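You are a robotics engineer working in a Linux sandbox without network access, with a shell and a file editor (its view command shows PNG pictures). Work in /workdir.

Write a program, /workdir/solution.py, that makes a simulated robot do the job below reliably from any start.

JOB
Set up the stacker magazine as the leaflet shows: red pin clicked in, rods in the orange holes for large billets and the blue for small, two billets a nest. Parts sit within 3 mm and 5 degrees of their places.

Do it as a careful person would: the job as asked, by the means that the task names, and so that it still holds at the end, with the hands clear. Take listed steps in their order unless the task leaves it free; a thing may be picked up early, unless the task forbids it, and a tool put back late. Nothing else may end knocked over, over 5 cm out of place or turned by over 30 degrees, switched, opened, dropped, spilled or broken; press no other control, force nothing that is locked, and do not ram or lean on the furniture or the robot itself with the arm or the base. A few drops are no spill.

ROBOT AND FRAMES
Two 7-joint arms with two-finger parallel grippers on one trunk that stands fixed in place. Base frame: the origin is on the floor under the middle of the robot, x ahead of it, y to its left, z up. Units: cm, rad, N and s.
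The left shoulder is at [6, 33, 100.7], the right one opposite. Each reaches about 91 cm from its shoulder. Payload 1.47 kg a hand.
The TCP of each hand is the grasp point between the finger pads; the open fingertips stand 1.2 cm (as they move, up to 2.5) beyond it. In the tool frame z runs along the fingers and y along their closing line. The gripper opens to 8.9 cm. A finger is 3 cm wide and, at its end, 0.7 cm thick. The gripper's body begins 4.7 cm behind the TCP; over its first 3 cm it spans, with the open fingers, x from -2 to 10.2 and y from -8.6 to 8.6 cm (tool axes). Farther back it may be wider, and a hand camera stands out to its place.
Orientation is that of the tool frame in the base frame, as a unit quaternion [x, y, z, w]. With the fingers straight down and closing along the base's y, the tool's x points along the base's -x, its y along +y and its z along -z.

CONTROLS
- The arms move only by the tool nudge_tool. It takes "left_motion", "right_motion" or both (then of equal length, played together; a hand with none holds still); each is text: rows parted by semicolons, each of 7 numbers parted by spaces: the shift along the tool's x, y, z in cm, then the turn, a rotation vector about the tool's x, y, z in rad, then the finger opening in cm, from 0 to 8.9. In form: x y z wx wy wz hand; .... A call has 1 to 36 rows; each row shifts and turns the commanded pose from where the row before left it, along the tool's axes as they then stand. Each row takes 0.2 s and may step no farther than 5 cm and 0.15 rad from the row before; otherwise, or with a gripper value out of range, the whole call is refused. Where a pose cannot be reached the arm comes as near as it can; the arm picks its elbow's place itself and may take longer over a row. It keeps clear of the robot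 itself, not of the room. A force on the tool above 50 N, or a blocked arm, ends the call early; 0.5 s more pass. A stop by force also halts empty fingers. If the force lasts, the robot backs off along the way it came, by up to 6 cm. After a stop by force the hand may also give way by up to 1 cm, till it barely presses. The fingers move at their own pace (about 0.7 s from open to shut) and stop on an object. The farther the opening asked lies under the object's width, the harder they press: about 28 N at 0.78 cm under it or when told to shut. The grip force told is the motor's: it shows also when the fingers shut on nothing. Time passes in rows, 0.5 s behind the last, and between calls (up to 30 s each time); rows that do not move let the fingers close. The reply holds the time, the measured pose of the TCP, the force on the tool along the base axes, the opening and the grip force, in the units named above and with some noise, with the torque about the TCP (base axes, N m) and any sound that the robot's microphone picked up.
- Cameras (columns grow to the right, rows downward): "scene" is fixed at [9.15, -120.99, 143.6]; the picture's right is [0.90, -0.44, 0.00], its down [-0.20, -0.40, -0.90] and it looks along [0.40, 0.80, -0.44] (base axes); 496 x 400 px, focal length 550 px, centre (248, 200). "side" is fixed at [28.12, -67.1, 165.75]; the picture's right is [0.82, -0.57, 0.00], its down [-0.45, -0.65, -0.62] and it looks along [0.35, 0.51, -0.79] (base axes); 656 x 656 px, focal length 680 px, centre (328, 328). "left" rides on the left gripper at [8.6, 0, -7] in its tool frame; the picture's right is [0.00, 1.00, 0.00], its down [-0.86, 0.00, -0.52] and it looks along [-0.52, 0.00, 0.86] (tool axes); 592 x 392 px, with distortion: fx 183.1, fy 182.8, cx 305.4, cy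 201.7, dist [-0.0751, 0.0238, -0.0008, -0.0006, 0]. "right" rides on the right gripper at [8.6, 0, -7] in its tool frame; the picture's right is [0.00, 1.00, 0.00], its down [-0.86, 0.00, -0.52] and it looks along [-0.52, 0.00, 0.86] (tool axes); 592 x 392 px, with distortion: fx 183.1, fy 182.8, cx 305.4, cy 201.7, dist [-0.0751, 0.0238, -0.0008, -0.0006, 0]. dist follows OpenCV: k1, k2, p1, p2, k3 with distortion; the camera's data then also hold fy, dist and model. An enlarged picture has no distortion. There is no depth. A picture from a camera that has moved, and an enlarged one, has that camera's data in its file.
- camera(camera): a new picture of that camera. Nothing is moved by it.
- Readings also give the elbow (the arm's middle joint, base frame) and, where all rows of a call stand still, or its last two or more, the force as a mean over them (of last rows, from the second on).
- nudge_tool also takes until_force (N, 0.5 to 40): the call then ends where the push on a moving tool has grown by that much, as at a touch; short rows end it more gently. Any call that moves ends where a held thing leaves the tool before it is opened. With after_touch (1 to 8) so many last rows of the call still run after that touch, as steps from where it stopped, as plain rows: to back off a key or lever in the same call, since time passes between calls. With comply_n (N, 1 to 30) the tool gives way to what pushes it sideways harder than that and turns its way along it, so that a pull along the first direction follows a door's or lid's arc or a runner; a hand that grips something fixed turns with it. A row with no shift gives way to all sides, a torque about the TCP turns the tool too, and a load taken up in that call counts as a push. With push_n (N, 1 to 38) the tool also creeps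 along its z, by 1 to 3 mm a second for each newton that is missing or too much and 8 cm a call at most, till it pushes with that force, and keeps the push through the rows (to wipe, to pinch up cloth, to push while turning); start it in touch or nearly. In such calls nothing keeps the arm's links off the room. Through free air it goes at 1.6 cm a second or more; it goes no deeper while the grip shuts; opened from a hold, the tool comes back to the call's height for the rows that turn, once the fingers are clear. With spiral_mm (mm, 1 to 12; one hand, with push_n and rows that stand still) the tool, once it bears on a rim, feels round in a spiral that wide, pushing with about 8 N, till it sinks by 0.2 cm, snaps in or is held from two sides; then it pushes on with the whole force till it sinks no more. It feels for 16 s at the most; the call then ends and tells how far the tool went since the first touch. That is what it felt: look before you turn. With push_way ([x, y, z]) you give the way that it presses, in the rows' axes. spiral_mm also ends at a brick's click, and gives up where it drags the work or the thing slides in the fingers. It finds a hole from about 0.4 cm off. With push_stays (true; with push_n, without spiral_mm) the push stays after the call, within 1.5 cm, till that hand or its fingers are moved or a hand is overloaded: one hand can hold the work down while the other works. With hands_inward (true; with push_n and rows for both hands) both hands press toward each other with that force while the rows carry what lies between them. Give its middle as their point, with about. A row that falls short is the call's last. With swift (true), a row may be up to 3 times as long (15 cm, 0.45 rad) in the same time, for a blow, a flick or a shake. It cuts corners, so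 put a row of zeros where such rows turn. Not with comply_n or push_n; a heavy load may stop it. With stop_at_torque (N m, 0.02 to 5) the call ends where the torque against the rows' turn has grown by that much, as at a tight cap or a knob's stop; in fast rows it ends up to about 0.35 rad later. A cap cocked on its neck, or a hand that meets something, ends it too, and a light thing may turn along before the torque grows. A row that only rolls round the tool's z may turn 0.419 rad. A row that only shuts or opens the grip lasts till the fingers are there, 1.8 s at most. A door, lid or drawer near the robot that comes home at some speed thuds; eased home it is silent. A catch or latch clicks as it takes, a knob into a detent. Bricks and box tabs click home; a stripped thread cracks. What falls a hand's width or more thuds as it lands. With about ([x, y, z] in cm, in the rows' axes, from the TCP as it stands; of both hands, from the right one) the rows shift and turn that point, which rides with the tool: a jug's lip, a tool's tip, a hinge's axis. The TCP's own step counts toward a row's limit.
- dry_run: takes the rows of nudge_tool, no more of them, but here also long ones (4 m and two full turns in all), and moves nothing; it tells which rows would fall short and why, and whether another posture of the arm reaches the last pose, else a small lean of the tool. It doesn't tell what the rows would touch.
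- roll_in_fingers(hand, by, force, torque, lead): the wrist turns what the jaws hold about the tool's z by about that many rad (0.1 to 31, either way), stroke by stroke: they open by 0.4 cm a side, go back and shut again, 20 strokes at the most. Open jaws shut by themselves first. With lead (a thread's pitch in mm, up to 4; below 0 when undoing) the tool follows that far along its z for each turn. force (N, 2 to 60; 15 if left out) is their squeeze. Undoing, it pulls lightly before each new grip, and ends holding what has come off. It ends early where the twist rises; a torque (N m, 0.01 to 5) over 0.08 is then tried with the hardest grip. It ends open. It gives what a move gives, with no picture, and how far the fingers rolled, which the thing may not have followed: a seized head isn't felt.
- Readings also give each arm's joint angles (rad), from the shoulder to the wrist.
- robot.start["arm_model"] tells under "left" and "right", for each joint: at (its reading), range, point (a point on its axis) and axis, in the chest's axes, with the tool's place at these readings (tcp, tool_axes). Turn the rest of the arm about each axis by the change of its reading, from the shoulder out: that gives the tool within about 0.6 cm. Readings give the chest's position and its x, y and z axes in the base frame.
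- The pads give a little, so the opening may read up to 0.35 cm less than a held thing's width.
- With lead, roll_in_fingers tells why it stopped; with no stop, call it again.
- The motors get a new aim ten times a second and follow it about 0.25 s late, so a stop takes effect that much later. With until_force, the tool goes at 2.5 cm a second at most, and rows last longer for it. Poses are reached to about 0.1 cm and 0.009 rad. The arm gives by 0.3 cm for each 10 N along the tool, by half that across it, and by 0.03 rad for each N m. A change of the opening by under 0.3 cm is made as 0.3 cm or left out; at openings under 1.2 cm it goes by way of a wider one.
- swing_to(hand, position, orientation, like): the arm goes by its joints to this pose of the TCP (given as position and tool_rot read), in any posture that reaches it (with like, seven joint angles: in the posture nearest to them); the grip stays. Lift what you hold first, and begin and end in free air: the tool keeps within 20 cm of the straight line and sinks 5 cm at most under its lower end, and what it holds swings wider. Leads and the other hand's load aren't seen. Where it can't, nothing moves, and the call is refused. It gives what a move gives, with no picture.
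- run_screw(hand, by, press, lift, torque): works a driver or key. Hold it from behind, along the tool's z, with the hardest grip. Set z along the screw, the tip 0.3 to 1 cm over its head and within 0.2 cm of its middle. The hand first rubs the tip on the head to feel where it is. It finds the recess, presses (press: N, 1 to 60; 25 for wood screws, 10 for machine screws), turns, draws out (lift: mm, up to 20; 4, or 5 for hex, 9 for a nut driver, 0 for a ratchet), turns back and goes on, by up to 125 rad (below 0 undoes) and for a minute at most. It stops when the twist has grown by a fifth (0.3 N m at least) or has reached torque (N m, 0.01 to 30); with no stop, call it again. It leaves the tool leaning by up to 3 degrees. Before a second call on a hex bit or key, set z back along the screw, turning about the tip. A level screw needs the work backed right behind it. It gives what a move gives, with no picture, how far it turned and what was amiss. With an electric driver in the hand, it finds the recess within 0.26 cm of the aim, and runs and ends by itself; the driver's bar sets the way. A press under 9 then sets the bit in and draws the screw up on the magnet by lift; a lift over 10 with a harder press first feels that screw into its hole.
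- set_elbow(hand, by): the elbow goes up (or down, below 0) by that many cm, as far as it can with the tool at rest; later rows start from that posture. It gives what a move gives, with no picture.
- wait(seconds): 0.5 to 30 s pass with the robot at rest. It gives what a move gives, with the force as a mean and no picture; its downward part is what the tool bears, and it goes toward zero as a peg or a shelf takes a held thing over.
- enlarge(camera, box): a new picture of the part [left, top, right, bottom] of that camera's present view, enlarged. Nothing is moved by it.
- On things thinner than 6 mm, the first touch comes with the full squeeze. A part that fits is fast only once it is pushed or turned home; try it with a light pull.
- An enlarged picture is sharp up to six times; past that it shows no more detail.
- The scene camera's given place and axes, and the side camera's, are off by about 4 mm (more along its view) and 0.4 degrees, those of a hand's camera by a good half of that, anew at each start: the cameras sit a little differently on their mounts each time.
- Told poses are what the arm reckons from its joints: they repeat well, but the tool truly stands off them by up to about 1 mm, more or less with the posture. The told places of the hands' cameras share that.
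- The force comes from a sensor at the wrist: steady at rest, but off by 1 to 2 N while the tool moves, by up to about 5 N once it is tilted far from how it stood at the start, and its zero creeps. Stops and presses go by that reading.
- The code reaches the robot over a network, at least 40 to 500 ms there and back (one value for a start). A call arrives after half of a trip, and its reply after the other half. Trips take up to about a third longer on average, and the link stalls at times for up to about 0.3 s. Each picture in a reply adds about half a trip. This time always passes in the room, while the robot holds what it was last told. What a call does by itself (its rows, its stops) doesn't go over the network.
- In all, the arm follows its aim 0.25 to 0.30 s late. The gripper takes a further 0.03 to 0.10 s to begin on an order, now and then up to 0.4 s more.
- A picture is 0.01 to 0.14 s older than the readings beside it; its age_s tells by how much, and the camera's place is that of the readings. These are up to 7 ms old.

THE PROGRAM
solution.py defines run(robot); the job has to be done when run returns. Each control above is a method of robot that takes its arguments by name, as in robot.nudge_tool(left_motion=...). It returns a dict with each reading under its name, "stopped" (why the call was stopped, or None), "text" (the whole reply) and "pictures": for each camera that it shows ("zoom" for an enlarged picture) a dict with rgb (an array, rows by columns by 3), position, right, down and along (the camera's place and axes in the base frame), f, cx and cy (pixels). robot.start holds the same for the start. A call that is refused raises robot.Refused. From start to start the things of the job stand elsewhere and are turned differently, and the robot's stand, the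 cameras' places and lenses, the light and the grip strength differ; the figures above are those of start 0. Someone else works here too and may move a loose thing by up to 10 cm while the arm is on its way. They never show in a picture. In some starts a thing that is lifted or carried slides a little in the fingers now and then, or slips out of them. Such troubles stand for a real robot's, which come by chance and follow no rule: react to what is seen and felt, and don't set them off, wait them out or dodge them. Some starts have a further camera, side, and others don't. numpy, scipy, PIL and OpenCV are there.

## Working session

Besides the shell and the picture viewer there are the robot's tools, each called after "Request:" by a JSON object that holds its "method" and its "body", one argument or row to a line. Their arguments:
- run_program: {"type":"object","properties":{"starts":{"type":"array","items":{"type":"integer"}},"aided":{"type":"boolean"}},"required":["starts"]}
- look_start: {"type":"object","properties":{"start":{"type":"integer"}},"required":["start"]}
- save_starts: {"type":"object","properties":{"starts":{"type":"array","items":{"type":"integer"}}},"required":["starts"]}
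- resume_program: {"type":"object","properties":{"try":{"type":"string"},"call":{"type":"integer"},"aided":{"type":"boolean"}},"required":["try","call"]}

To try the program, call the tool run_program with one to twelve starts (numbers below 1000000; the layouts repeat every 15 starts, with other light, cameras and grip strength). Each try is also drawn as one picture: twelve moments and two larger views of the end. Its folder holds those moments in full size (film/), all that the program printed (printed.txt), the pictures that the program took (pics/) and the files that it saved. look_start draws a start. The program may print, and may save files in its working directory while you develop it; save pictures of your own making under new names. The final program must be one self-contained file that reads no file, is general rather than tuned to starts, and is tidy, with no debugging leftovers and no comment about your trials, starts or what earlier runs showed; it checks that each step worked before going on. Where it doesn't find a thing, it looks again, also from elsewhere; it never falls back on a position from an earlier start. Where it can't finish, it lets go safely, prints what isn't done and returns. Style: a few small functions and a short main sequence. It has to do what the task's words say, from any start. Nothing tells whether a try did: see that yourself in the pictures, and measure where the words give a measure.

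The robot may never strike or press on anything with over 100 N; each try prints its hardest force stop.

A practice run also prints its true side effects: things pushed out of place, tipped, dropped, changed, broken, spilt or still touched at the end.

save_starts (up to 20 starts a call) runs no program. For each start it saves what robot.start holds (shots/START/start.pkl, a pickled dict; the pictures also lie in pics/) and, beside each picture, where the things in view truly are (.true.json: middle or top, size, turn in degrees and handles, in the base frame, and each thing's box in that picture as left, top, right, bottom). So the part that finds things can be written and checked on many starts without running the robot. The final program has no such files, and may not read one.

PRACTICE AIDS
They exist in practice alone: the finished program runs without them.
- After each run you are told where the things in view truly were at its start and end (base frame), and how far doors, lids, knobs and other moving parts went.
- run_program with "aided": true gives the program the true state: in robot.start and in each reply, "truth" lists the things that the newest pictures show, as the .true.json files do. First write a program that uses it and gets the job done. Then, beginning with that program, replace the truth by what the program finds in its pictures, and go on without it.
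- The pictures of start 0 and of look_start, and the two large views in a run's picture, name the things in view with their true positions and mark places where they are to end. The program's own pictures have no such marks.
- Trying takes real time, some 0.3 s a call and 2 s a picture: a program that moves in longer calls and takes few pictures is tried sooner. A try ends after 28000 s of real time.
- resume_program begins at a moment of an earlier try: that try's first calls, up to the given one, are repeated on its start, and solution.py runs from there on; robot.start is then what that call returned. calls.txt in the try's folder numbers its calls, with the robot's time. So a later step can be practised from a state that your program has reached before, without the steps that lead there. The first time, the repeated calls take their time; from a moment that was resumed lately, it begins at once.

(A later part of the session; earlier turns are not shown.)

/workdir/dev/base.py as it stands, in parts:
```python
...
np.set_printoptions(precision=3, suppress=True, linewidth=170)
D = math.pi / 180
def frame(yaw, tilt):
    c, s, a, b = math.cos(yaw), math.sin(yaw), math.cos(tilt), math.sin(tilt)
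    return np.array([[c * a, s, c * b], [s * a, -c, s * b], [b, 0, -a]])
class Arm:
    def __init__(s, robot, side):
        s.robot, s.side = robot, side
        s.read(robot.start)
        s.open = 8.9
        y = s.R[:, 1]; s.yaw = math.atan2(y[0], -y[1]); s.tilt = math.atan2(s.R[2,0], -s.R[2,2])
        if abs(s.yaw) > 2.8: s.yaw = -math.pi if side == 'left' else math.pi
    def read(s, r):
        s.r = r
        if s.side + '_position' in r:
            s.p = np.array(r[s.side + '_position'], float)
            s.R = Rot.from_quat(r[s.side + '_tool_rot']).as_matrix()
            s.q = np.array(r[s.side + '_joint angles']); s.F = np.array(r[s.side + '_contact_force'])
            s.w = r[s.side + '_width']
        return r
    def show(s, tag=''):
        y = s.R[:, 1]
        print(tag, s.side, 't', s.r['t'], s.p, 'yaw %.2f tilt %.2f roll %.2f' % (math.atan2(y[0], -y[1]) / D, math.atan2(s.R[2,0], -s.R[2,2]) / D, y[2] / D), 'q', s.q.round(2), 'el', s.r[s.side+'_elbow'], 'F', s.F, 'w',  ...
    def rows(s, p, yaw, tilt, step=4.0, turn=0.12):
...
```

View /workdir/tmp/a.png

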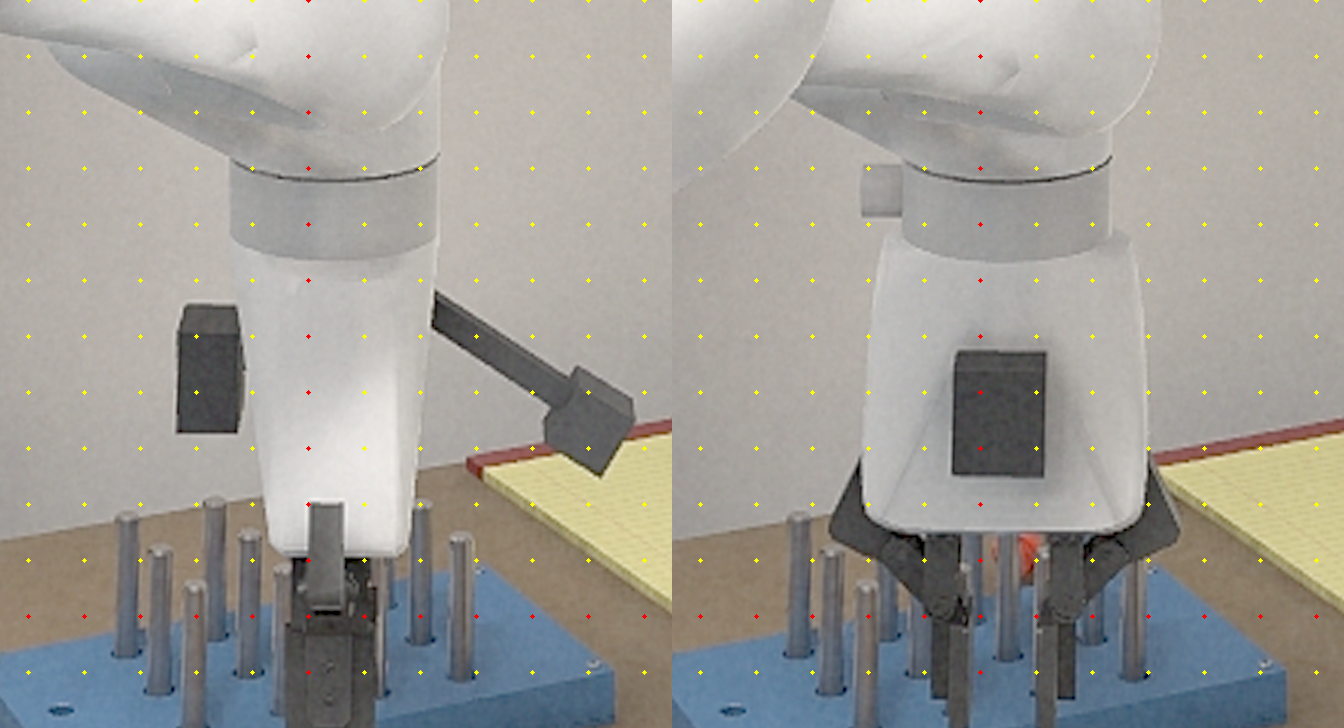

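Request:
{"method": "run_program", "body": {
  "starts": [15,16,17,18,19,20,21,22],
  "aided": true
}}

```text
start 15: the program ran to its end; ended at 69 s after 39 calls; force stops 0; side effects: none; picture: runs/005_start15/film.png
truly, at the start (base frame, cm): guide rod middle [63.1, 28.6, 78.9], turned -90.0 degrees; guide rod middle [63.1, 24.0, 78.9], turned -90.0 degrees; guide rod middle [63.1, 19.4, 78.9], turned -90.0 degrees; guide rod middle [67.7, 28.6, 78.9], turned -90.0 degrees; guide rod middle [67.7, 24.0, 78.9], turned -90.0 degrees; guide rod middle [67.7, 19.4, 78.9], turned -90.0 degrees; guide rod middle [72.3, 28.6, 78.9], turned -90.0 degrees; guide rod middle [72.3, 24.0, 78.9], turned -90.0 degrees; guide rod middle [72.3, 19.4, 78.9], turned -90.0 degrees; guide rod middle [76.9, 28.6, 78.9], turned -90.0 degrees; guide rod middle [76.9, 24.0, 78.9], turned -90.0 degrees; guide rod middle [76.9, 19.4, 78.9], turned -90.0 degrees; large billet middle [67.5, -35.6, 76.0], turned -75.0 degrees; small billet middle [64.2, -55.1, 76.0], turned -129.0 degrees; large billet middle [84.5, -39.7, 76.0], turned -73.0 degrees; large billet middle [54.8, -40.1, 76.0], turned 82.0 degrees
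truly, at the end (base frame, cm): guide rod middle [63.1, 28.6, 78.9], turned -90.0 degrees; guide rod middle [63.1, 24.0, 78.9], turned -90.0 degrees; guide rod middle [63.1, 19.4, 78.9], turned -90.0 degrees; guide rod middle [67.7, 28.6, 78.9], turned -90.0 degrees; guide rod middle [67.7, 24.0, 78.9], turned -90.0 degrees; guide rod middle [67.7, 19.4, 78.9], turned -90.0 degrees; guide rod middle [72.3, 28.6, 78.9], turned -90.0 degrees; guide rod middle [72.3, 24.0, 78.9], turned -90.0 degrees; guide rod middle [72.3, 19.4, 78.9], turned -90.0 degrees; guide rod middle [76.9, 28.6, 78.9], turned -90.0 degrees; guide rod middle [76.9, 24.0, 78.9], turned -90.0 degrees; guide rod middle [76.9, 19.4, 78.9], turned -90.0 degrees; large billet middle [67.5, -35.6, 76.0], turned -75.0 degrees; small billet middle [64.2, -55.1, 76.0], turned -129.0 degrees; large billet middle [84.5, -39.7, 76.0], turned -73.0 degrees; large billet middle [54.8, -40.1, 76.0], turned 82.0 degrees
view right t 17.2 [67.52 -9.15 90.74] yaw 10.24 tilt 29.88 roll 0.36 q [ 0.69  0.43 -0.33  1.88  0.03  0.34  0.22] el [20.09, -23.6, 125.19] F [ 0.4 -0.3 -1. ] w 8.88 0.1 None []
view right t 21.1 [70.83 -9.54 91.16] yaw 80.14 tilt 20.09 roll -0.10 q [ 0.1   0.72  0.24  1.26  0.19  1.03 -1.22] el [28.91, -29.51, 119.38] F [ 0.5 -0.2 -0.7] w 8.88 0.1 None []
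view right t 25.5 [63.2  -7.16 88.92] yaw -9.60 tilt 49.84 roll -0.03 q [ 1.61  0.87 -1.11  2.1   0.64  0.04  0.43] el [9.82, -8.9, 117.8] F [ 0.5 -0.7 -1.6] w 8.88 0.0 None []
billet right t 29.9 [ 66.5  -35.56  88.07] yaw -2.39 tilt 30.16 roll 0.07 q [ 0.52  0.36 -0.53  2.11  0.62  0.22 -0.47] el [20.1, -28.01, 126.49] F [ 0.3 -0.2 -1.1] w 8.88 0.1 None []
billet right t 34.0 [ 63.14 -55.1   88.01] yaw -20.92 tilt 29.65 roll -0.18 q [ 0.27  0.41 -0.62  2.06  0.72  0.28 -0.54] el [21.91, -31.79, 125.79] F [-0.1 -0.1 -0.9] w 8.88 0.1 None []
billet right t 38.2 [ 83.52 -39.74  88.09] yaw -4.95 tilt 29.82 roll -0.13 q [ 0.24  0.92 -0.51  1.22  0.62  0.61 -0.33] el [31.92, -29.2, 114.78] F [ 0.3 -0.2 -1.1] w 8.88 0.0 None []
billet right t 42.8 [ 53.83 -40.28  88.  ] yaw -7.82 tilt 30.21 roll -0.09 q [ 0.72 -0.04 -0.91  2.6  -0.17  0.05  0.11] el [10.09, -34.79, 130.09] F [ 0.4 -0.2 -1.1] w 8.88 0.0 None []
view left t 51.3 [67.72 -2.5  90.77] yaw -15.84 tilt 29.85 roll 0.06 q [ 0.34  0.59  0.24  1.6  -0.52  0.51  0.64] el [25.01, 24.89, 122.09] F [-1.   0.  -1.2] w 8.88 0.0 None []
view left t 55.1 [70.96 -2.49 91.19] yaw -86.24 tilt 19.72 roll -0.33 q [ 0.12  1.07  0.73  0.8  -0.35  1.22 -0.95] el [33.01, 26.19, 111.29] F [-0.6  0.6 -1.5] w 8.88 0.0 None []
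view left t 59.5 [63.05 -4.06 88.88] yaw 3.90 tilt 49.85 roll 0.04 q [ 1.38  0.71 -0.87  1.86 -0.62  0.19  1.47] el [14.0, 12.39, 120.7] F [-1.7 -0.7 -1.3] w 8.88 0.1 None []
rack left t 62.8 [65.99 24.   96.96] yaw 0.11 tilt 30.13 roll 0.03 q [ 0.53  0.17 -0.38  2.05 -0.06  0.41  0.22] el [15.33, 29.8, 128.79] F [-1.1  0.  -1.1] w 8.88 0.0 None []
rack left t 65.2 [61.99 36.04 97.04] yaw 0.11 tilt 30.13 roll 0.03 q [ 0.37  0.01 -0.43  2.23  0.09  0.37 -0.13] el [11.59, 33.2, 129.9] F [-1.3  0.  -1.1] w 8.88 0.0 None []
rack left t 68.4 [53.84  8.06 97.07] yaw -0.22 tilt 29.66 roll -0.06 q [ 0.56 -0.02 -0.02  2.22 -0.51  0.54  0.92] el [9.89, 30.72, 130.09] F [-1.2  0.1 -1.4] w 8.88 0.1 None []

start 16: the program ran to its end; ended at 68 s after 39 calls; force stops 0; side effects: none; picture: runs/005_start16/film.png
truly, at the start (base frame, cm): guide rod middle [63.1, 28.6, 78.9], turned -90.0 degrees; guide rod middle [63.1, 24.0, 78.9], turned -90.0 degrees; guide rod middle [63.1, 19.4, 78.9], turned -90.0 degrees; guide rod middle [67.7, 28.6, 78.9], turned -90.0 degrees; guide rod middle [67.7, 24.0, 78.9], turned -90.0 degrees; guide rod middle [67.7, 19.4, 78.9], turned -90.0 degrees; guide rod middle [72.3, 28.6, 78.9], turned -90.0 degrees; guide rod middle [72.3, 24.0, 78.9], turned -90.0 degrees; guide rod middle [72.3, 19.4, 78.9], turned -90.0 degrees; guide rod middle [76.9, 28.6, 78.9], turned -90.0 degrees; guide rod middle [76.9, 24.0, 78.9], turned -90.0 degrees; guide rod middle [76.9, 19.4, 78.9], turned -90.0 degrees; large billet middle [83.4, -45.8, 76.0], turned 48.0 degrees; small billet middle [72.1, -52.2, 76.0], turned 49.0 degrees; large billet middle [55.2, -19.1, 76.0], turned -25.0 degrees; large billet middle [69.0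, -42.0, 76.0], turned -150.0 degrees
truly, at the end (base frame, cm): guide rod middle [63.1, 28.6, 78.9], turned -90.0 degrees; guide rod middle [63.1, 24.0, 78.9], turned -90.0 degrees; guide rod middle [63.1, 19.4, 78.9], turned -90.0 degrees; guide rod middle [67.7, 28.6, 78.9], turned -90.0 degrees; guide rod middle [67.7, 24.0, 78.9], turned -90.0 degrees; guide rod middle [67.7, 19.4, 78.9], turned -90.0 degrees; guide rod middle [72.3, 28.6, 78.9], turned -90.0 degrees; guide rod middle [72.3, 24.0, 78.9], turned -90.0 degrees; guide rod middle [72.3, 19.4, 78.9], turned -90.0 degrees; guide rod middle [76.9, 28.6, 78.9], turned -90.0 degrees; guide rod middle [76.9, 24.0, 78.9], turned -90.0 degrees; guide rod middle [76.9, 19.4, 78.9], turned -90.0 degrees; large billet middle [83.4, -45.8, 76.0], turned 48.0 degrees; small billet middle [72.1, -52.2, 76.0], turned 49.0 degrees; large billet middle [55.2, -19.1, 76.0], turned -25.0 degrees; large billet middle [69.0, -42.0, 76.0], turned -150.0 degrees
view right t 16.6 [67.63 -9.05 90.9 ] yaw 10.21 tilt 30.14 roll 0.02 q [ 0.84  0.46 -0.48  1.88  0.22  0.35  0.09] el [19.3, -21.87, 124.91] F [-0.2 -0.1 -1.1] w 8.87 0.1 None []
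view right t 20.2 [70.81 -9.49 91.21] yaw 80.08 tilt 20.09 roll -0.28 q [ 0.22  0.71  0.05  1.25  0.33  1.06 -1.28] el [28.49, -27.71, 119.5] F [ 0.1 -0.4 -0.1] w 8.87 0.1 None []
view right t 24.4 [63.24 -7.19 88.89] yaw -9.55 tilt 50.08 roll -0.16 q [ 1.63  0.92 -1.13  2.08  0.81  0.06  0.31] el [9.3, -8.2, 116.7] F [ 0.   0.2 -1.3] w 8.87 0.1 None []
billet right t 29.1 [ 82.49 -45.8   88.12] yaw -9.10 tilt 29.91 roll 0.30 q [ 0.23  0.94 -0.62  1.23  0.75  0.64 -0.39] el [32.2, -30.01, 114.5] F [-0.1  0.2 -0.9] w 8.87 0.0 None []
billet right t 32.6 [ 71.11 -52.16  88.02] yaw -16.01 tilt 29.88 roll 0.25 q [ 0.32  0.64 -0.67  1.77  0.82  0.42 -0.56] el [26.7, -29.68, 121.81] F [-0.4 -0.3 -0.8] w 8.87 0.1 None []
billet right t 38.7 [ 54.31 -19.    88.  ] yaw 15.51 tilt 29.86 roll -0.15 q [ 1.12  0.04 -0.81  2.53  0.15  0.07 -0.1 ] el [11.51, -30.4, 129.78] F [-0.1 -0.2 -1.1] w 8.87 0.0 None []
billet right t 42.6 [ 68.07 -41.89  88.  ] yaw -7.73 tilt 30.08 roll 0.06 q [ 0.57  0.49 -0.72  2.    0.85  0.33 -0.62] el [22.39, -26.61, 124.69] F [ 0.   0.1 -1.1] w 8.87 0.0 None []
view left t 51.0 [67.74 -2.57 90.8 ] yaw -15.89 tilt 30.17 roll -0.24 q [ 0.33  0.6   0.26  1.6  -0.56  0.51  0.66] el [25.1, 25.1, 122.11] F [ 0.2 -0.6  0.1] w 8.87 0.0 None []
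view left t 54.6 [70.98 -2.41 91.23] yaw -86.13 tilt 20.22 roll 0.03 q [ 0.11  1.08  0.75  0.8  -0.37  1.22 -0.94] el [33.1, 26.39, 111.19] F [-0.2  0.4 -0.6] w 8.87 0.1 None []
view left t 58.9 [63.05 -4.02 88.84] yaw 3.74 tilt 49.80 roll 0.10 q [ 1.34  0.68 -0.82  1.85 -0.74  0.22  1.55] el [14.69, 13.31, 121.2] F [-0.1 -1.5  1.3] w 8.87 0.0 None []
rack left t 62.0 [65.91 23.92 97.14] yaw 0.17 tilt 30.27 roll -0.19 q [ 0.5   0.16 -0.34  2.06 -0.09  0.42  0.24] el [15.21, 29.99, 128.8] F [ 0.1 -0.9  0.5] w 8.87 0.1 None []
rack left t 64.3 [62.05 36.07 97.01] yaw -0.06 tilt 29.91 roll 0.22 q [ 0.33  0.01 -0.39  2.23  0.1   0.38 -0.14] el [11.59, 33.2, 129.91] F [ 0.2 -0.9  0.4] w 8.87 0.1 None []
rack left t 67.3 [53.99  7.97 96.85] yaw 0.01 tilt 29.80 roll -0.47 q [ 0.53 -0.01  0.    2.22 -0.52  0.55  0.94] el [10.19, 30.5, 130.11] F [ 0.1 -1.   0.5] w 8.87 0.1 None []

start 17: the program ran to its end; ended at 71 s after 39 calls; force stops 0; side effects: none; picture: runs/005_start17/film.png
truly, at the start (base frame, cm): guide rod middle [63.1, 33.6, 78.9], turned -90.0 degrees; guide rod middle [63.1, 29.0, 78.9], turned -90.0 degrees; guide rod middle [63.1, 24.4, 78.9], turned -90.0 degrees; guide rod middle [67.7, 33.6, 78.9], turned -90.0 degrees; guide rod middle [67.7, 29.0, 78.9], turned -90.0 degrees; guide rod middle [67.7, 24.4, 78.9], turned -90.0 degrees; guide rod middle [72.3, 33.6, 78.9], turned -90.0 degrees; guide rod middle [72.3, 29.0, 78.9], turned -90.0 degrees; guide rod middle [72.3, 24.4, 78.9], turned -90.0 degrees; guide rod middle [76.9, 33.6, 78.9], turned -90.0 degrees; guide rod middle [76.9, 29.0, 78.9], turned -90.0 degrees; guide rod middle [76.9, 24.4, 78.9], turned -90.0 degrees; large billet middle [55.2, -16.5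, 76.0], turned 19.0 degrees; small billet middle [81.3, -24.0, 76.0], turned -168.0 degrees; large billet middle [83.8, -10.9, 76.0], turned 143.0 degrees; large billet middle [69.1, -46.4, 76.0], turned -138.0 degrees
truly, at the end (base frame, cm): guide rod middle [63.1, 33.6, 78.9], turned -90.0 degrees; guide rod middle [63.1, 29.0, 78.9], turned -90.0 degrees; guide rod middle [63.1, 24.4, 78.9], turned -90.0 degrees; guide rod middle [67.7, 33.6, 78.9], turned -90.0 degrees; guide rod middle [67.7, 29.0, 78.9], turned -90.0 degrees; guide rod middle [67.7, 24.4, 78.9], turned -90.0 degrees; guide rod middle [72.3, 33.6, 78.9], turned -90.0 degrees; guide rod middle [72.3, 29.0, 78.9], turned -90.0 degrees; guide rod middle [72.3, 24.4, 78.9], turned -90.0 degrees; guide rod middle [76.9, 33.6, 78.9], turned -90.0 degrees; guide rod middle [76.9, 29.0, 78.9], turned -90.0 degrees; guide rod middle [76.9, 24.4, 78.9], turned -90.0 degrees; large billet middle [55.2, -16.5, 76.0], turned 19.0 degrees; small billet middle [81.3, -24.0, 76.0], turned -168.0 degrees; large billet middle [83.8, -10.9, 76.0], turned 143.0 degrees; large billet middle [69.1, -46.4, 76.0], turned -138.0 degrees
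view right t 17.7 [67.71 -4.3  90.71] yaw 11.99 tilt 29.90 roll 0.47 q [ 0.39  0.48  0.07  1.77 -0.39  0.41  0.55] el [22.7, -25.8, 124.31] F [-0.1 -0.3 -0.4] w 8.88 0.1 None []
view right t 21.7 [70.87 -4.57 91.21] yaw 82.03 tilt 20.40 roll -0.12 q [-0.05  0.87  0.64  1.14 -0.19  1.07 -1.  ] el [31.28, -31.09, 116.3] F [0.  0.  0.1] w 8.88 0.1 None []
view right t 26.2 [63.14 -2.38 88.85] yaw -7.95 tilt 50.04 roll -0.04 q [ 1.56  0.81 -1.09  2.05 -0.04  0.06  1.03] el [10.88, -10.21, 119.2] F [0.3 0.3 0.1] w 8.88 0.0 None []
billet right t 30.2 [ 54.18 -16.45  88.02] yaw 18.14 tilt 30.24 roll 0.37 q [ 0.86  0.05 -0.51  2.51  0.05  0.06 -0.02] el [11.92, -30.09, 129.7] F [ 0.4  0.1 -0.2] w 8.88 0.1 None []
billet right t 34.6 [ 80.2  -23.92  87.86] yaw 7.12 tilt 29.86 roll -0.00 q [ 0.44  0.78 -0.41  1.43  0.53  0.49 -0.32] el [28.7, -24.71, 118.09] F [0.3 0.2 0.1] w 8.88 0.0 None []
billet right t 38.4 [ 82.84 -10.96  88.04] yaw 15.76 tilt 45.03 roll -0.19 q [ 0.47  0.89 -0.22  1.36  0.57  0.14 -0.41] el [29.59, -22.2, 115.31] F [ 0.  -0.1  0.2] w 8.88 0.2 None []
billet right t 43.5 [ 68.32 -46.47  88.  ] yaw -11.92 tilt 29.96 roll 0.14 q [ 0.3   0.46 -0.51  1.98  0.63  0.28 -0.46] el [23.0, -30.39, 124.99] F [ 0.2 -0.1 -0.1] w 8.88 0.1 None []
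view left t 53.1 [67.67  2.38 90.8 ] yaw -14.55 tilt 30.05 roll 0.14 q [ 0.34  0.5   0.14  1.74 -0.42  0.42  0.54] el [23.4, 26.01, 123.8] F [0. 0. 0.] w 8.88 0.0 None []
view left t 57.0 [70.92  2.5  91.2 ] yaw -84.38 tilt 19.89 roll -0.17 q [-0.01  0.94  0.68  1.04 -0.25  1.12 -0.99] el [32.0, 29.91, 114.8] F [ 0.1 -0.1 -0.3] w 8.88 0.1 None []
view left t 61.5 [63.08  0.79 88.9 ] yaw 5.44 tilt 49.85 roll -0.00 q [ 1.54  0.78 -1.06  2.02 -0.13  0.06  1.08] el [11.39, 10.61, 119.6] F [0.5 0.1 0. ] w 8.88 0.1 None []
rack left t 64.9 [65.97 28.93 97.01] yaw -0.03 tilt 30.13 roll 0.11 q [ 0.64  0.16 -0.57  2.08  0.11  0.4   0.  ] el [15.01, 29.89, 128.88] F [ 0.  -0.1 -0.3] w 8.88 0.0 None []
rack left t 67.5 [62.   41.05 97.  ] yaw 0.00 tilt 30.13 roll 0.00 q [ 0.46  0.04 -0.61  2.21  0.25  0.39 -0.35] el [12.12, 33.3, 129.79] F [ 0.1 -0.2 -0.1] w 8.88 0.1 None []
rack left t 70.8 [54.02 12.96 96.92] yaw 0.06 tilt 29.66 roll -0.22 q [ 0.59 -0.09 -0.15  2.31 -0.49  0.5   0.82] el [8.5, 32.29, 130.41] F [ 0.4 -0.2  0.1] w 8.88 0.0 None []

start 18: the program ran to its end; ended at 73 s after 39 calls; force stops 0; side effects: none; picture: runs/005_start18/film.png
truly, at the start (base frame, cm): guide rod middle [63.1, 28.6, 78.9], turned -90.0 degrees; guide rod middle [63.1, 24.0, 78.9], turned -90.0 degrees; guide rod middle [63.1, 19.4, 78.9], turned -90.0 degrees; guide rod middle [67.7, 28.6, 78.9], turned -90.0 degrees; guide rod middle [67.7, 24.0, 78.9], turned -90.0 degrees; guide rod middle [67.7, 19.4, 78.9], turned -90.0 degrees; guide rod middle [72.3, 28.6, 78.9], turned -90.0 degrees; guide rod middle [72.3, 24.0, 78.9], turned -90.0 degrees; guide rod middle [72.3, 19.4, 78.9], turned -90.0 degrees; guide rod middle [76.9, 28.6, 78.9], turned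 -90.0 degrees; guide rod middle [76.9, 24.0, 78.9], turned -90.0 degrees; guide rod middle [76.9, 19.4, 78.9], turned -90.0 degrees; large billet middle [54.8, -42.2, 76.0], turned -126.0 degrees; small billet middle [83.9, -43.2, 76.0], turned -121.0 degrees; large billet middle [55.9, -25.5, 76.0], turned 178.0 degrees; large billet middle [68.6, -56.2, 76.0], turned 156.0 degrees
truly, at the end (base frame, cm): guide rod middle [63.1, 28.6, 78.9], turned -90.0 degrees; guide rod middle [63.1, 24.0, 78.9], turned -90.0 degrees; guide rod middle [63.1, 19.4, 78.9], turned -90.0 degrees; guide rod middle [67.7, 28.6, 78.9], turned -90.0 degrees; guide rod middle [67.7, 24.0, 78.9], turned -90.0 degrees; guide rod middle [67.7, 19.4, 78.9], turned -90.0 degrees; guide rod middle [72.3, 28.6, 78.9], turned -90.0 degrees; guide rod middle [72.3, 24.0, 78.9], turned -90.0 degrees; guide rod middle [72.3, 19.4, 78.9], turned -90.0 degrees; guide rod middle [76.9, 28.6, 78.9], turned -90.0 degrees; guide rod middle [76.9, 24.0, 78.9], turned -90.0 degrees; guide rod middle [76.9, 19.4, 78.9], turned -90.0 degrees; large billet middle [54.8, -42.2, 76.0], turned -126.0 degrees; small billet middle [83.9, -43.2, 76.0], turned -121.0 degrees; large billet middle [55.9, -25.5, 76.0], turned 178.0 degrees; large billet middle [68.6, -56.2, 76.0], turned 156.0 degrees
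view right t 17.4 [67.78 -9.15 90.79] yaw 9.79 tilt 30.34 roll 0.28 q [ 0.69  0.44 -0.33  1.88  0.02  0.33  0.24] el [20.1, -23.61, 125.1] F [-0.1  0.2  0. ] w 8.88 0.1 None []
view right t 21.3 [70.72 -9.54 91.21] yaw 80.21 tilt 20.11 roll -0.09 q [ 0.1   0.72  0.24  1.26  0.19  1.03 -1.22] el [28.91, -29.5, 119.39] F [-0.4  0.  -0.2] w 8.88 0.0 None []
view right t 25.9 [63.25 -7.18 88.86] yaw -9.65 tilt 50.00 roll 0.06 q [ 1.61  0.87 -1.12  2.1   0.62  0.04  0.46] el [9.8, -8.89, 117.71] F [-0.2  0.2 -0.2] w 8.88 0.1 None []
billet right t 30.8 [ 53.69 -42.16  88.02] yaw -10.66 tilt 29.79 roll -0.10 q [ 1.72  0.07 -1.84  2.57  0.4   0.08 -0.32] el [10.91, -31.69, 129.98] F [-0.1  0.4 -0.3] w 8.88 0.1 None []
billet right t 35.7 [ 82.96 -43.22  87.79] yaw -7.59 tilt 29.85 roll -0.01 q [ 0.26  0.95 -0.61  1.22  0.74  0.63 -0.38] el [32.19, -29.2, 114.29] F [-0.2  0.1 -0.3] w 8.88 0.0 None []
billet right t 40.5 [ 54.87 -25.62  87.95] yaw 8.43 tilt 30.11 roll 0.01 q [ 1.22  0.   -1.07  2.56  0.02  0.05 -0.02] el [11.21, -31.99, 130.01] F [-0.1  0.2 -0.2] w 8.88 0.1 None []
billet right t 45.4 [ 67.46 -56.2   87.91] yaw -20.70 tilt 29.77 roll -0.14 q [ 0.36  0.62 -0.78  1.85  0.94  0.43 -0.64] el [26.09, -29.4, 122.41] F [ 0.1  0.1 -0.2] w 8.88 0.0 None []
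view left t 55.2 [67.83 -2.59 90.87] yaw -15.92 tilt 30.00 roll 0.38 q [ 0.48  0.58  0.07  1.6  -0.36  0.47  0.53] el [24.0, 23.32, 122.31] F [0.5 0.4 0.9] w 8.88 0.1 None []
view left t 59.2 [70.91 -2.44 91.22] yaw -86.05 tilt 19.72 roll 0.03 q [ 0.17  1.04  0.59  0.8  -0.22  1.21 -0.99] el [32.6, 25.51, 111.88] F [0.3 0.5 0.2] w 8.88 0.0 None []
view left t 63.7 [63.13 -4.06 88.81] yaw 3.80 tilt 50.20 roll 0.26 q [ 1.52  0.83 -1.    1.9  -0.15  0.13  1.12] el [11.71, 9.69, 118.39] F [-0.3  0.8  1. ] w 8.88 0.0 None []
rack left t 67.0 [65.93 23.97 97.13] yaw 0.31 tilt 29.91 roll -0.27 q [ 0.77  0.19 -0.62  2.05  0.03  0.42  0.16] el [15.09, 28.5, 128.71] F [0.  0.5 0.8] w 8.88 0.0 None []
rack left t 69.5 [62.   36.   96.91] yaw -0.14 tilt 29.91 roll 0.08 q [ 0.61  0.02 -0.66  2.23  0.11  0.38 -0.15] el [11.68, 33.01, 129.91] F [0.2 0.2 0.8] w 8.88 0.1 None []
rack left t 72.8 [54.06  8.03 96.92] yaw -0.16 tilt 30.13 roll -0.28 q [ 0.77 -0.02 -0.23  2.22 -0.54  0.54  0.94] el [10.2, 30.59, 130.11] F [0.3 0.2 0.9] w 8.88 0.0 None []

start 19: the program ran to its end; ended at 68 s after 39 calls; force stops 0; side effects: none; picture: runs/005_start19/film.png
truly, at the start (base frame, cm): guide rod middle [63.1, 28.6, 78.9], turned -90.0 degrees; guide rod middle [63.1, 24.0, 78.9], turned -90.0 degrees; guide rod middle [63.1, 19.4, 78.9], turned -90.0 degrees; guide rod middle [67.7, 28.6, 78.9], turned -90.0 degrees; guide rod middle [67.7, 24.0, 78.9], turned -90.0 degrees; guide rod middle [67.7, 19.4, 78.9], turned -90.0 degrees; guide rod middle [72.3, 28.6, 78.9], turned -90.0 degrees; guide rod middle [72.3, 24.0, 78.9], turned -90.0 degrees; guide rod middle [72.3, 19.4, 78.9], turned -90.0 degrees; guide rod middle [76.9, 28.6, 78.9], turned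 -90.0 degrees; guide rod middle [76.9, 24.0, 78.9], turned -90.0 degrees; guide rod middle [76.9, 19.4, 78.9], turned -90.0 degrees; large billet middle [66.4, -34.3, 76.0], turned 16.0 degrees; small billet middle [78.3, -42.3, 76.0], turned -99.0 degrees; large billet middle [55.7, -25.0, 76.0], turned -178.0 degrees; large billet middle [60.0, -42.1, 76.0], turned 174.0 degrees
truly, at the end (base frame, cm): guide rod middle [63.1, 28.6, 78.9], turned -90.0 degrees; guide rod middle [63.1, 24.0, 78.9], turned -90.0 degrees; guide rod middle [63.1, 19.4, 78.9], turned -90.0 degrees; guide rod middle [67.7, 28.6, 78.9], turned -90.0 degrees; guide rod middle [67.7, 24.0, 78.9], turned -90.0 degrees; guide rod middle [67.7, 19.4, 78.9], turned -90.0 degrees; guide rod middle [72.3, 28.6, 78.9], turned -90.0 degrees; guide rod middle [72.3, 24.0, 78.9], turned -90.0 degrees; guide rod middle [72.3, 19.4, 78.9], turned -90.0 degrees; guide rod middle [76.9, 28.6, 78.9], turned -90.0 degrees; guide rod middle [76.9, 24.0, 78.9], turned -90.0 degrees; guide rod middle [76.9, 19.4, 78.9], turned -90.0 degrees; large billet middle [66.4, -34.3, 76.0], turned 16.0 degrees; small billet middle [78.3, -42.3, 76.0], turned -99.0 degrees; large billet middle [55.7, -25.0, 76.0], turned -178.0 degrees; large billet middle [60.0, -42.1, 76.0], turned 174.0 degrees
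view right t 17.3 [67.69 -9.11 90.89] yaw 9.83 tilt 30.01 roll 0.14 q [ 0.32  0.42  0.06  1.87 -0.35  0.37  0.49] el [21.7, -27.49, 125.39] F [-0.2  0.2  0.5] w 8.88 0.1 None []
view right t 21.2 [70.83 -9.54 91.2 ] yaw 80.51 tilt 20.20 roll 0.04 q [-0.15  0.8   0.64  1.26 -0.15  1.03 -1.05] el [30.19, -33.52, 118.09] F [-0.4  0.1 -0.4] w 8.88 0.1 None []
view right t 25.6 [63.24 -7.12 88.89] yaw -9.80 tilt 49.75 roll 0.14 q [ 1.57  0.8  -1.12  2.14  0.19  0.01  0.8 ] el [10.7, -10.4, 119.49] F [0.1 0.3 1. ] w 8.88 0.1 None []
billet right t 29.9 [ 65.38 -34.28  88.17] yaw -1.23 tilt 30.13 roll 0.14 q [ 0.24  0.28 -0.24  2.18  0.25  0.16 -0.19] el [19.0, -31.19, 127.4] F [-0.2  0.   0.4] w 8.88 0.1 None []
billet right t 33.5 [ 77.35 -42.3   88.04] yaw -7.42 tilt 29.95 roll -0.21 q [ 0.07  0.65 -0.23  1.61  0.31  0.38 -0.21] el [27.81, -32.7, 121.0] F [-0.5  0.   0.7] w 8.88 0.0 None []
billet right t 38.0 [ 54.66 -25.03  87.85] yaw 9.23 tilt 29.84 roll 0.56 q [ 0.39  0.   -0.24  2.56 -0.06  0.06  0.05] el [11.21, -32.2, 129.99] F [-0.2  0.   0.6] w 8.88 0.0 None []
billet right t 41.9 [ 59.02 -42.1   88.  ] yaw -9.43 tilt 29.86 roll -0.26 q [ 0.2   0.13 -0.34  2.4   0.26  0.1  -0.21] el [15.0, -33.0, 129.11] F [-0.1 -0.2  0.3] w 8.88 0.1 None []
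view left t 50.7 [67.71 -2.57 90.84] yaw -16.23 tilt 29.94 roll -0.29 q [ 0.48  0.58  0.08  1.6  -0.37  0.48  0.54] el [24.0, 23.31, 122.31] F [-0.1 -0.6  0.1] w 8.88 0.0 None []
view left t 54.5 [70.87 -2.49 91.19] yaw -86.22 tilt 19.88 roll 0.01 q [ 0.16  1.04  0.61  0.81 -0.23  1.2  -0.99] el [32.6, 25.68, 111.91] F [-0.5 -0.6  0. ] w 8.88 0.1 None []
view left t 58.9 [63.12 -4.06 88.87] yaw 3.90 tilt 50.20 roll 0.31 q [ 1.52  0.83 -1.    1.9  -0.16  0.13  1.13] el [11.68, 9.8, 118.5] F [ 0.4 -0.9  0.5] w 8.88 0.1 None []
rack left t 62.2 [65.88 24.06 97.02] yaw 0.11 tilt 29.91 roll 0.03 q [ 0.75  0.18 -0.6   2.05  0.03  0.42  0.16] el [15.09, 28.6, 128.7] F [-0.2 -0.5  0.2] w 8.88 0.1 None []
rack left t 64.6 [62.02 35.95 97.  ] yaw 0.14 tilt 29.91 roll -0.08 q [ 0.6   0.02 -0.65  2.23  0.09  0.38 -0.13] el [11.6, 32.99, 129.9] F [ 0.1 -0.5  0.3] w 8.88 0.1 None []
rack left t 67.9 [53.99  8.   96.99] yaw 0.14 tilt 29.91 roll -0.08 q [ 0.77 -0.02 -0.23  2.22 -0.53  0.55  0.94] el [10.11, 30.7, 130.11] F [-0.3 -0.8  0.2] w 8.88 0.1 None []

start 20: the program crashed; ended at 45 s after 25 calls; force stops 0; side effects: none; picture: runs/005_start20/film.png
truly, at the start (base frame, cm): guide rod middle [63.1, 33.6, 78.9], turned -90.0 degrees; guide rod middle [63.1, 29.0, 78.9], turned -90.0 degrees; guide rod middle [63.1, 24.4, 78.9], turned -90.0 degrees; guide rod middle [67.7, 33.6, 78.9], turned -90.0 degrees; guide rod middle [67.7, 29.0, 78.9], turned -90.0 degrees; guide rod middle [67.7, 24.4, 78.9], turned -90.0 degrees; guide rod middle [72.3, 33.6, 78.9], turned -90.0 degrees; guide rod middle [72.3, 29.0, 78.9], turned -90.0 degrees; guide rod middle [72.3, 24.4, 78.9], turned -90.0 degrees; guide rod middle [76.9, 33.6, 78.9], turned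 -90.0 degrees; guide rod middle [76.9, 29.0, 78.9], turned -90.0 degrees; guide rod middle [76.9, 24.4, 78.9], turned -90.0 degrees; large billet middle [69.2, -43.9, 76.0], turned -52.0 degrees; small billet middle [58.2, -37.0, 76.0], turned -14.0 degrees; large billet middle [58.7, -18.6, 76.0], turned -57.0 degrees; large billet middle [84.1, -29.2, 76.0], turned -123.0 degrees
truly, at the end (base frame, cm): guide rod middle [63.1, 33.6, 78.9], turned -90.0 degrees; guide rod middle [63.1, 29.0, 78.9], turned -90.0 degrees; guide rod middle [63.1, 24.4, 78.9], turned -90.0 degrees; guide rod middle [67.7, 33.6, 78.9], turned -90.0 degrees; guide rod middle [67.7, 29.0, 78.9], turned -90.0 degrees; guide rod middle [67.7, 24.4, 78.9], turned -90.0 degrees; guide rod middle [72.3, 33.6, 78.9], turned -90.0 degrees; guide rod middle [72.3, 29.0, 78.9], turned -90.0 degrees; guide rod middle [72.3, 24.4, 78.9], turned -90.0 degrees; guide rod middle [76.9, 33.6, 78.9], turned -90.0 degrees; guide rod middle [76.9, 29.0, 78.9], turned -90.0 degrees; guide rod middle [76.9, 24.4, 78.9], turned -90.0 degrees; large billet middle [69.2, -43.9, 76.0], turned -52.0 degrees; small billet middle [58.2, -37.0, 76.0], turned -14.0 degrees; large billet middle [58.7, -18.6, 76.0], turned -57.0 degrees; large billet middle [84.1, -29.2, 76.0], turned -123.0 degrees
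view right t 15.8 [67.73 -4.25 90.77] yaw 11.83 tilt 30.03 roll 0.20 q [ 0.74  0.5  -0.32  1.78  0.01  0.38  0.28] el [20.71, -21.82, 124.11] F [-0.1  0.1 -0.3] w 8.87 0.1 None []
view right t 19.7 [70.89 -4.57 91.26] yaw 82.03 tilt 20.08 roll -0.09 q [ 0.17  0.8   0.26  1.13  0.14  1.07 -1.15] el [30.01, -27.6, 117.51] F [ 0.   0.5 -0.2] w 8.87 0.1 None []
view right t 24.1 [63.18 -2.32 88.81] yaw -7.80 tilt 50.04 roll -0.10 q [ 1.62  0.91 -1.11  2.02  0.48  0.09  0.62] el [9.5, -8.21, 116.78] F [ 0.   0.3 -0.3] w 8.87 0.0 None []
billet right t 29.2 [ 68.06 -43.89  88.06] yaw -9.99 tilt 29.89 roll 0.06 q [ 0.27  0.42 -0.43  2.02  0.52  0.25 -0.38] el [22.21, -30.8, 125.62] F [-0.1  0.2 -0.2] w 8.87 0.0 None []
billet right t 32.8 [ 57.23 -37.04  88.01] yaw -4.36 tilt 30.52 roll -0.12 q [ 0.51  0.07 -0.55  2.49  0.26  0.06 -0.2 ] el [13.02, -32.21, 129.61] F [-0.2  0.5 -0.1] w 8.87 0.1 None []
billet right t 36.7 [ 57.66 -18.57  88.03] yaw 15.33 tilt 29.81 roll 0.04 q [ 0.76  0.14 -0.46  2.4   0.28  0.1  -0.21] el [13.8, -28.72, 129.1] F [ 0.   0.4 -0.5] w 8.87 0.0 None []
billet right t 41.0 [ 83.09 -29.11  88.06] yaw 3.04 tilt 30.16 roll -0.25 q [ 0.32  0.86 -0.39  1.28  0.5   0.55 -0.28] el [30.81, -26.9, 116.11] F [0.  0.5 0. ] w 8.87 0.1 None []
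Traceback (most recent call last):
  File "solution.py", line 93, in run
    L.go([62, 22, 108], 0, 30*D, still=2); L.zoom('SL', W); keep('FL', robot.camera(camera='left')['pictures']['left'])
    ~~~~^^^^^^^^^^^^^^^^^^^^^^^^^^^^^^^^^
  File "solution.py", line 43, in go
    r = s.send(rows[i:i + 36], **kw)
  File "solution.py", line 37, in send
    return s.read(s.robot.nudge_tool(**{s.side + '_motion': text}, **kw))
                  ~~~~~~~~~~~~~~~~~~^^^^^^^^^^^^^^^^^^^^^^^^^^^^^^^^^^^^
Refused: row 1 steps farther than a row can; nothing moved

start 21: the program crashed; ended at 48 s after 25 calls; force stops 0; side effects: none; picture: runs/005_start21/film.png
truly, at the start (base frame, cm): guide rod middle [63.1, 33.6, 78.9], turned -90.0 degrees; guide rod middle [63.1, 29.0, 78.9], turned -90.0 degrees; guide rod middle [63.1, 24.4, 78.9], turned -90.0 degrees; guide rod middle [67.7, 33.6, 78.9], turned -90.0 degrees; guide rod middle [67.7, 29.0, 78.9], turned -90.0 degrees; guide rod middle [67.7, 24.4, 78.9], turned -90.0 degrees; guide rod middle [72.3, 33.6, 78.9], turned -90.0 degrees; guide rod middle [72.3, 29.0, 78.9], turned -90.0 degrees; guide rod middle [72.3, 24.4, 78.9], turned -90.0 degrees; guide rod middle [76.9, 33.6, 78.9], turned -90.0 degrees; guide rod middle [76.9, 29.0, 78.9], turned -90.0 degrees; guide rod middle [76.9, 24.4, 78.9], turned -90.0 degrees; large billet middle [58.0, -39.0, 76.0], turned -158.0 degrees; small billet middle [70.0, -52.6, 76.0], turned 138.0 degrees; large billet middle [77.0, -39.4, 76.0], turned 51.0 degrees; large billet middle [58.1, -54.2, 76.0], turned 42.0 degrees
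truly, at the end (base frame, cm): guide rod middle [63.1, 33.6, 78.9], turned -90.0 degrees; guide rod middle [63.1, 29.0, 78.9], turned -90.0 degrees; guide rod middle [63.1, 24.4, 78.9], turned -90.0 degrees; guide rod middle [67.7, 33.6, 78.9], turned -90.0 degrees; guide rod middle [67.7, 29.0, 78.9], turned -90.0 degrees; guide rod middle [67.7, 24.4, 78.9], turned -90.0 degrees; guide rod middle [72.3, 33.6, 78.9], turned -90.0 degrees; guide rod middle [72.3, 29.0, 78.9], turned -90.0 degrees; guide rod middle [72.3, 24.4, 78.9], turned -90.0 degrees; guide rod middle [76.9, 33.6, 78.9], turned -90.0 degrees; guide rod middle [76.9, 29.0, 78.9], turned -90.0 degrees; guide rod middle [76.9, 24.4, 78.9], turned -90.0 degrees; large billet middle [58.0, -39.0, 76.0], turned -158.0 degrees; small billet middle [70.0, -52.6, 76.0], turned 138.0 degrees; large billet middle [77.0, -39.4, 76.0], turned 51.0 degrees; large billet middle [58.1, -54.2, 76.0], turned 42.0 degrees
view right t 16.4 [67.59 -4.26 90.86] yaw 12.09 tilt 30.07 roll 0.16 q [ 0.74  0.49 -0.32  1.79  0.01  0.38  0.28] el [20.61, -21.91, 124.2] F [ 0.2 -0.3  0.2] w 8.87 0.0 None []
view right t 20.5 [70.87 -4.55 91.17] yaw 81.61 tilt 20.33 roll -0.10 q [ 0.17  0.8   0.26  1.14  0.15  1.06 -1.15] el [29.91, -27.58, 117.63] F [-0.1  0.1  0.2] w 8.87 0.0 None []
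view right t 25.2 [63.19 -2.4  88.9 ] yaw -7.80 tilt 49.70 roll 0.18 q [ 1.62  0.91 -1.11  2.02  0.47  0.1   0.62] el [9.5, -8.31, 116.88] F [ 0.2 -0.6 -0.1] w 8.87 0.1 None []
billet right t 30.4 [ 56.98 -38.94  88.04] yaw -6.78 tilt 29.83 roll 0.09 q [ 0.81  0.09 -0.87  2.48  0.36  0.09 -0.28] el [13.12, -31.41, 129.61] F [ 0.  -0.2  0. ] w 8.87 0.0 None []
billet right t 34.8 [ 69.07 -52.51  88.03] yaw -17.11 tilt 30.34 roll -0.23 q [ 0.34  0.58 -0.69  1.85  0.86  0.39 -0.6 ] el [25.51, -29.51, 122.9] F [ 0.2 -0.3  0. ] w 8.87 0.0 None []
billet right t 39.0 [ 75.95 -39.4   88.03] yaw -5.04 tilt 29.83 roll 0.20 q [ 0.44  0.7  -0.63  1.66  0.78  0.46 -0.51] el [27.19, -26.3, 120.51] F [ 0.2 -0.2  0. ] w 8.87 0.1 None []
billet right t 43.6 [ 57.22 -54.25  88.04] yaw -21.62 tilt 29.76 roll 0.10 q [ 0.49  0.27 -0.82  2.29  0.77  0.2  -0.61] el [17.7, -31.11, 128.0] F [-0.1 -0.3  0.3] w 8.87 0.0 None []
Traceback (most recent call last):
  File "solution.py", line 93, in run
    L.go([62, 22, 108], 0, 30*D, still=2); L.zoom('SL', W); keep('FL', robot.camera(camera='left')['pictures']['left'])
    ~~~~^^^^^^^^^^^^^^^^^^^^^^^^^^^^^^^^^
  File "solution.py", line 43, in go
    r = s.send(rows[i:i + 36], **kw)
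  File "solution.py", line 37, in send
    return s.read(s.robot.nudge_tool(**{s.side + '_motion': text}, **kw))
                  ~~~~~~~~~~~~~~~~~~^^^^^^^^^^^^^^^^^^^^^^^^^^^^^^^^^^^^
Refused: row 1 steps farther than a row can; nothing moved

start 22: the program crashed; ended at 43 s after 22 calls; force stops 0; side effects: none; picture: runs/005_start22/film.png
truly, at the start (base frame, cm): guide rod middle [63.1, 48.6, 78.9], turned -90.0 degrees; guide rod middle [63.1, 44.0, 78.9], turned -90.0 degrees; guide rod middle [63.1, 39.4, 78.9], turned -90.0 degrees; guide rod middle [67.7, 48.6, 78.9], turned -90.0 degrees; guide rod middle [67.7, 44.0, 78.9], turned -90.0 degrees; guide rod middle [67.7, 39.4, 78.9], turned -90.0 degrees; guide rod middle [72.3, 48.6, 78.9], turned -90.0 degrees; guide rod middle [72.3, 44.0, 78.9], turned -90.0 degrees; guide rod middle [72.3, 39.4, 78.9], turned -90.0 degrees; guide rod middle [76.9, 48.6, 78.9], turned -90.0 degrees; guide rod middle [76.9, 44.0, 78.9], turned -90.0 degrees; guide rod middle [76.9, 39.4, 78.9], turned -90.0 degrees; large billet middle [79.2, -39.2, 76.0], turned 87.0 degrees; small billet middle [63.2, -22.8, 76.0], turned 29.0 degrees; large billet middle [68.0, -13.9, 76.0], turned -47.0 degrees; large billet middle [54.9, 12.4, 76.0], turned -15.0 degrees
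truly, at the end (base frame, cm): guide rod middle [63.1, 48.6, 78.9], turned -90.0 degrees; guide rod middle [63.1, 44.0, 78.9], turned -90.0 degrees; guide rod middle [63.1, 39.4, 78.9], turned -90.0 degrees; guide rod middle [67.7, 48.6, 78.9], turned -90.0 degrees; guide rod middle [67.7, 44.0, 78.9], turned -90.0 degrees; guide rod middle [67.7, 39.4, 78.9], turned -90.0 degrees; guide rod middle [72.3, 48.6, 78.9], turned -90.0 degrees; guide rod middle [72.3, 44.0, 78.9], turned -90.0 degrees; guide rod middle [72.3, 39.4, 78.9], turned -90.0 degrees; guide rod middle [76.9, 48.6, 78.9], turned -90.0 degrees; guide rod middle [76.9, 44.0, 78.9], turned -90.0 degrees; guide rod middle [76.9, 39.4, 78.9], turned -90.0 degrees; large billet middle [79.2, -39.2, 76.0], turned 87.0 degrees; small billet middle [63.2, -22.8, 76.0], turned 29.0 degrees; large billet middle [68.0, -13.9, 76.0], turned -47.0 degrees; large billet middle [54.9, 12.4, 76.0], turned -15.0 degrees
view right t 16.9 [67.81 10.49 90.92] yaw 16.93 tilt 29.78 roll -0.14 q [ 0.62  0.74  0.04  1.34 -0.34  0.6   0.58] el [25.1, -19.21, 118.81] F [-0.1 -0.2  0.2] w 8.9 0.0 None []
view right t 20.3 [70.45 10.4  91.21] yaw 77.34 tilt 21.79 roll 0.46 q [ 0.42  1.23  0.48  0.42 -0.18  1.26 -0.79] el [31.69, -19.0, 106.18] F [ 0.4 -0.3 -0.2] w 8.9 0.0 None ['right hand out of reach, approached as far as the arm can: row 10 (row 10: the arm is stretched; short by 0.3 cm and 0.052 rad)']
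view right t 25.1 [63.08 11.9  88.86] yaw -2.72 tilt 49.95 roll -0.13 q [ 1.38  0.85 -0.81  1.62 -0.39  0.32  1.33] el [14.3, -9.69, 117.29] F [-0.4 -0.2  0. ] w 8.9 0.1 None []
billet right t 31.2 [ 78.19 -39.16  88.11] yaw -4.61 tilt 29.68 roll -0.04 q [-0.09  0.65  0.01  1.59 -0.    0.39 -0.  ] el [27.81, -35.0, 120.92] F [ 0.  -0.1  0.1] w 8.9 0.1 None []
billet right t 35.7 [ 62.17 -22.88  88.02] yaw 9.99 tilt 30.03 roll -0.05 q [ 0.1   0.21  0.07  2.28 -0.08  0.12  0.07] el [17.23, -31.5, 128.19] F [ 0.  -0.2 -0.1] w 8.9 0.0 None []
billet right t 39.5 [ 67.   -13.92  87.9 ] yaw 16.94 tilt 29.67 roll -0.16 q [ 0.19  0.4   0.11  2.   -0.14  0.22  0.12] el [21.9, -29.41, 125.59] F [ 0.  -0.1  0. ] w 8.9 0.0 None []
Traceback (most recent call last):
  File "solution.py", line 93, in run
    L.go([62, 22, 108], 0, 30*D, still=2); L.zoom('SL', W); keep('FL', robot.camera(camera='left')['pictures']['left'])
    ~~~~^^^^^^^^^^^^^^^^^^^^^^^^^^^^^^^^^
  File "solution.py", line 43, in go
    r = s.send(rows[i:i + 36], **kw)
  File "solution.py", line 37, in send
    return s.read(s.robot.nudge_tool(**{s.side + '_motion': text}, **kw))
                  ~~~~~~~~~~~~~~~~~~^^^^^^^^^^^^^^^^^^^^^^^^^^^^^^^^^^^^
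Refused: row 1 steps farther than a row can; nothing moved
```

```bash
cd /workdir
python3 -c "
import sys; sys.path.insert(0,'dev')
from base import *
for s in (0,2,5,6,7,12):
    d=pickle.load(open(f'shots/{s}/start.pkl','rb'))
    R=Rot.from_quat(d['left_tool_rot']).as_matrix()
    print(s,d['left_position'],R[:,0],R[:,2],d['left_joint angles'],d['left_elbow'])
"; grep -a left runs/005_start20/printed.txt | head -3; tail -4 runs/005_start20/calls.txt
```

```text
0 [40.73, 21.98, 107.24] [-1.    -0.    -0.002] [ 0.002 -0.004 -1.   ] [0.644, -0.408, -0.271, 2.122, -0.106, 1.412, -2.731] [1.31, 38.31, 129.6]
2 [25.48, 54.99, 100.76] [-1.  0.  0.] [ 0.  0. -1.] [-0.745, -0.644, -0.08, 2.487, -0.051, 1.295, 2.346] [-4.09, 24.21, 127.31]
5 [25.94, 54.51, 105.82] [-1.     0.002  0.   ] [ 0.  0. -1.] [-0.763, -0.639, -0.044, 2.342, -0.026, 1.438, 2.346] [-3.7, 24.0, 127.41]
6 [26.84, 53.72, 101.4] [-1.     0.002  0.002] [-0.002  0.    -1.   ] [-0.812, -0.641, 0.021, 2.47, 0.012, 1.314, 2.344] [-3.11, 23.31, 127.3]
7 [29.59, 65.35, 101.36] [-1.     0.002  0.   ] [ 0.  0. -1.] [-1.129, -0.262, 0.168, 2.175, 0.047, 1.227, 2.159] [5.71, 30.3, 130.28]
12 [25.93, 54.56, 102.02] [-1.  0.  0.] [ 0.  0. -1.] [-0.764, -0.642, -0.047, 2.454, -0.028, 1.332, 2.346] [-3.79, 23.89, 127.32]
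    L.go([62, 22, 108], 0, 30*D, still=2); L.zoom('SL', W); keep('FL', robot.camera(camera='left')['pictures']['left'])
21 38.4 s nudge_tool
22 41.0 s nudge_tool
23 41.3 s enlarge
24 44.7 s nudge_tool
```

```bash
cd /workdir; python3 - <<'EOF'
import re
for f in ('dev/base.py','solution.py'):
    s=open(f).read()
    s=s.replace("s.yaw = -math.pi if side == 'left' else math.pi","s.yaw = math.copysign(math.pi, s.q[6] * (1 if side == 'left' else -1))")
    s=s.replace("D = math.pi / 180\n","D = math.pi / 180\ndef say(*a): print(*a, file=open('log.txt', 'a'))\n").replace("        print(tag,","        say(tag,")
    open(f,'w').write(s)
EOF
```

```text
(no output)
```

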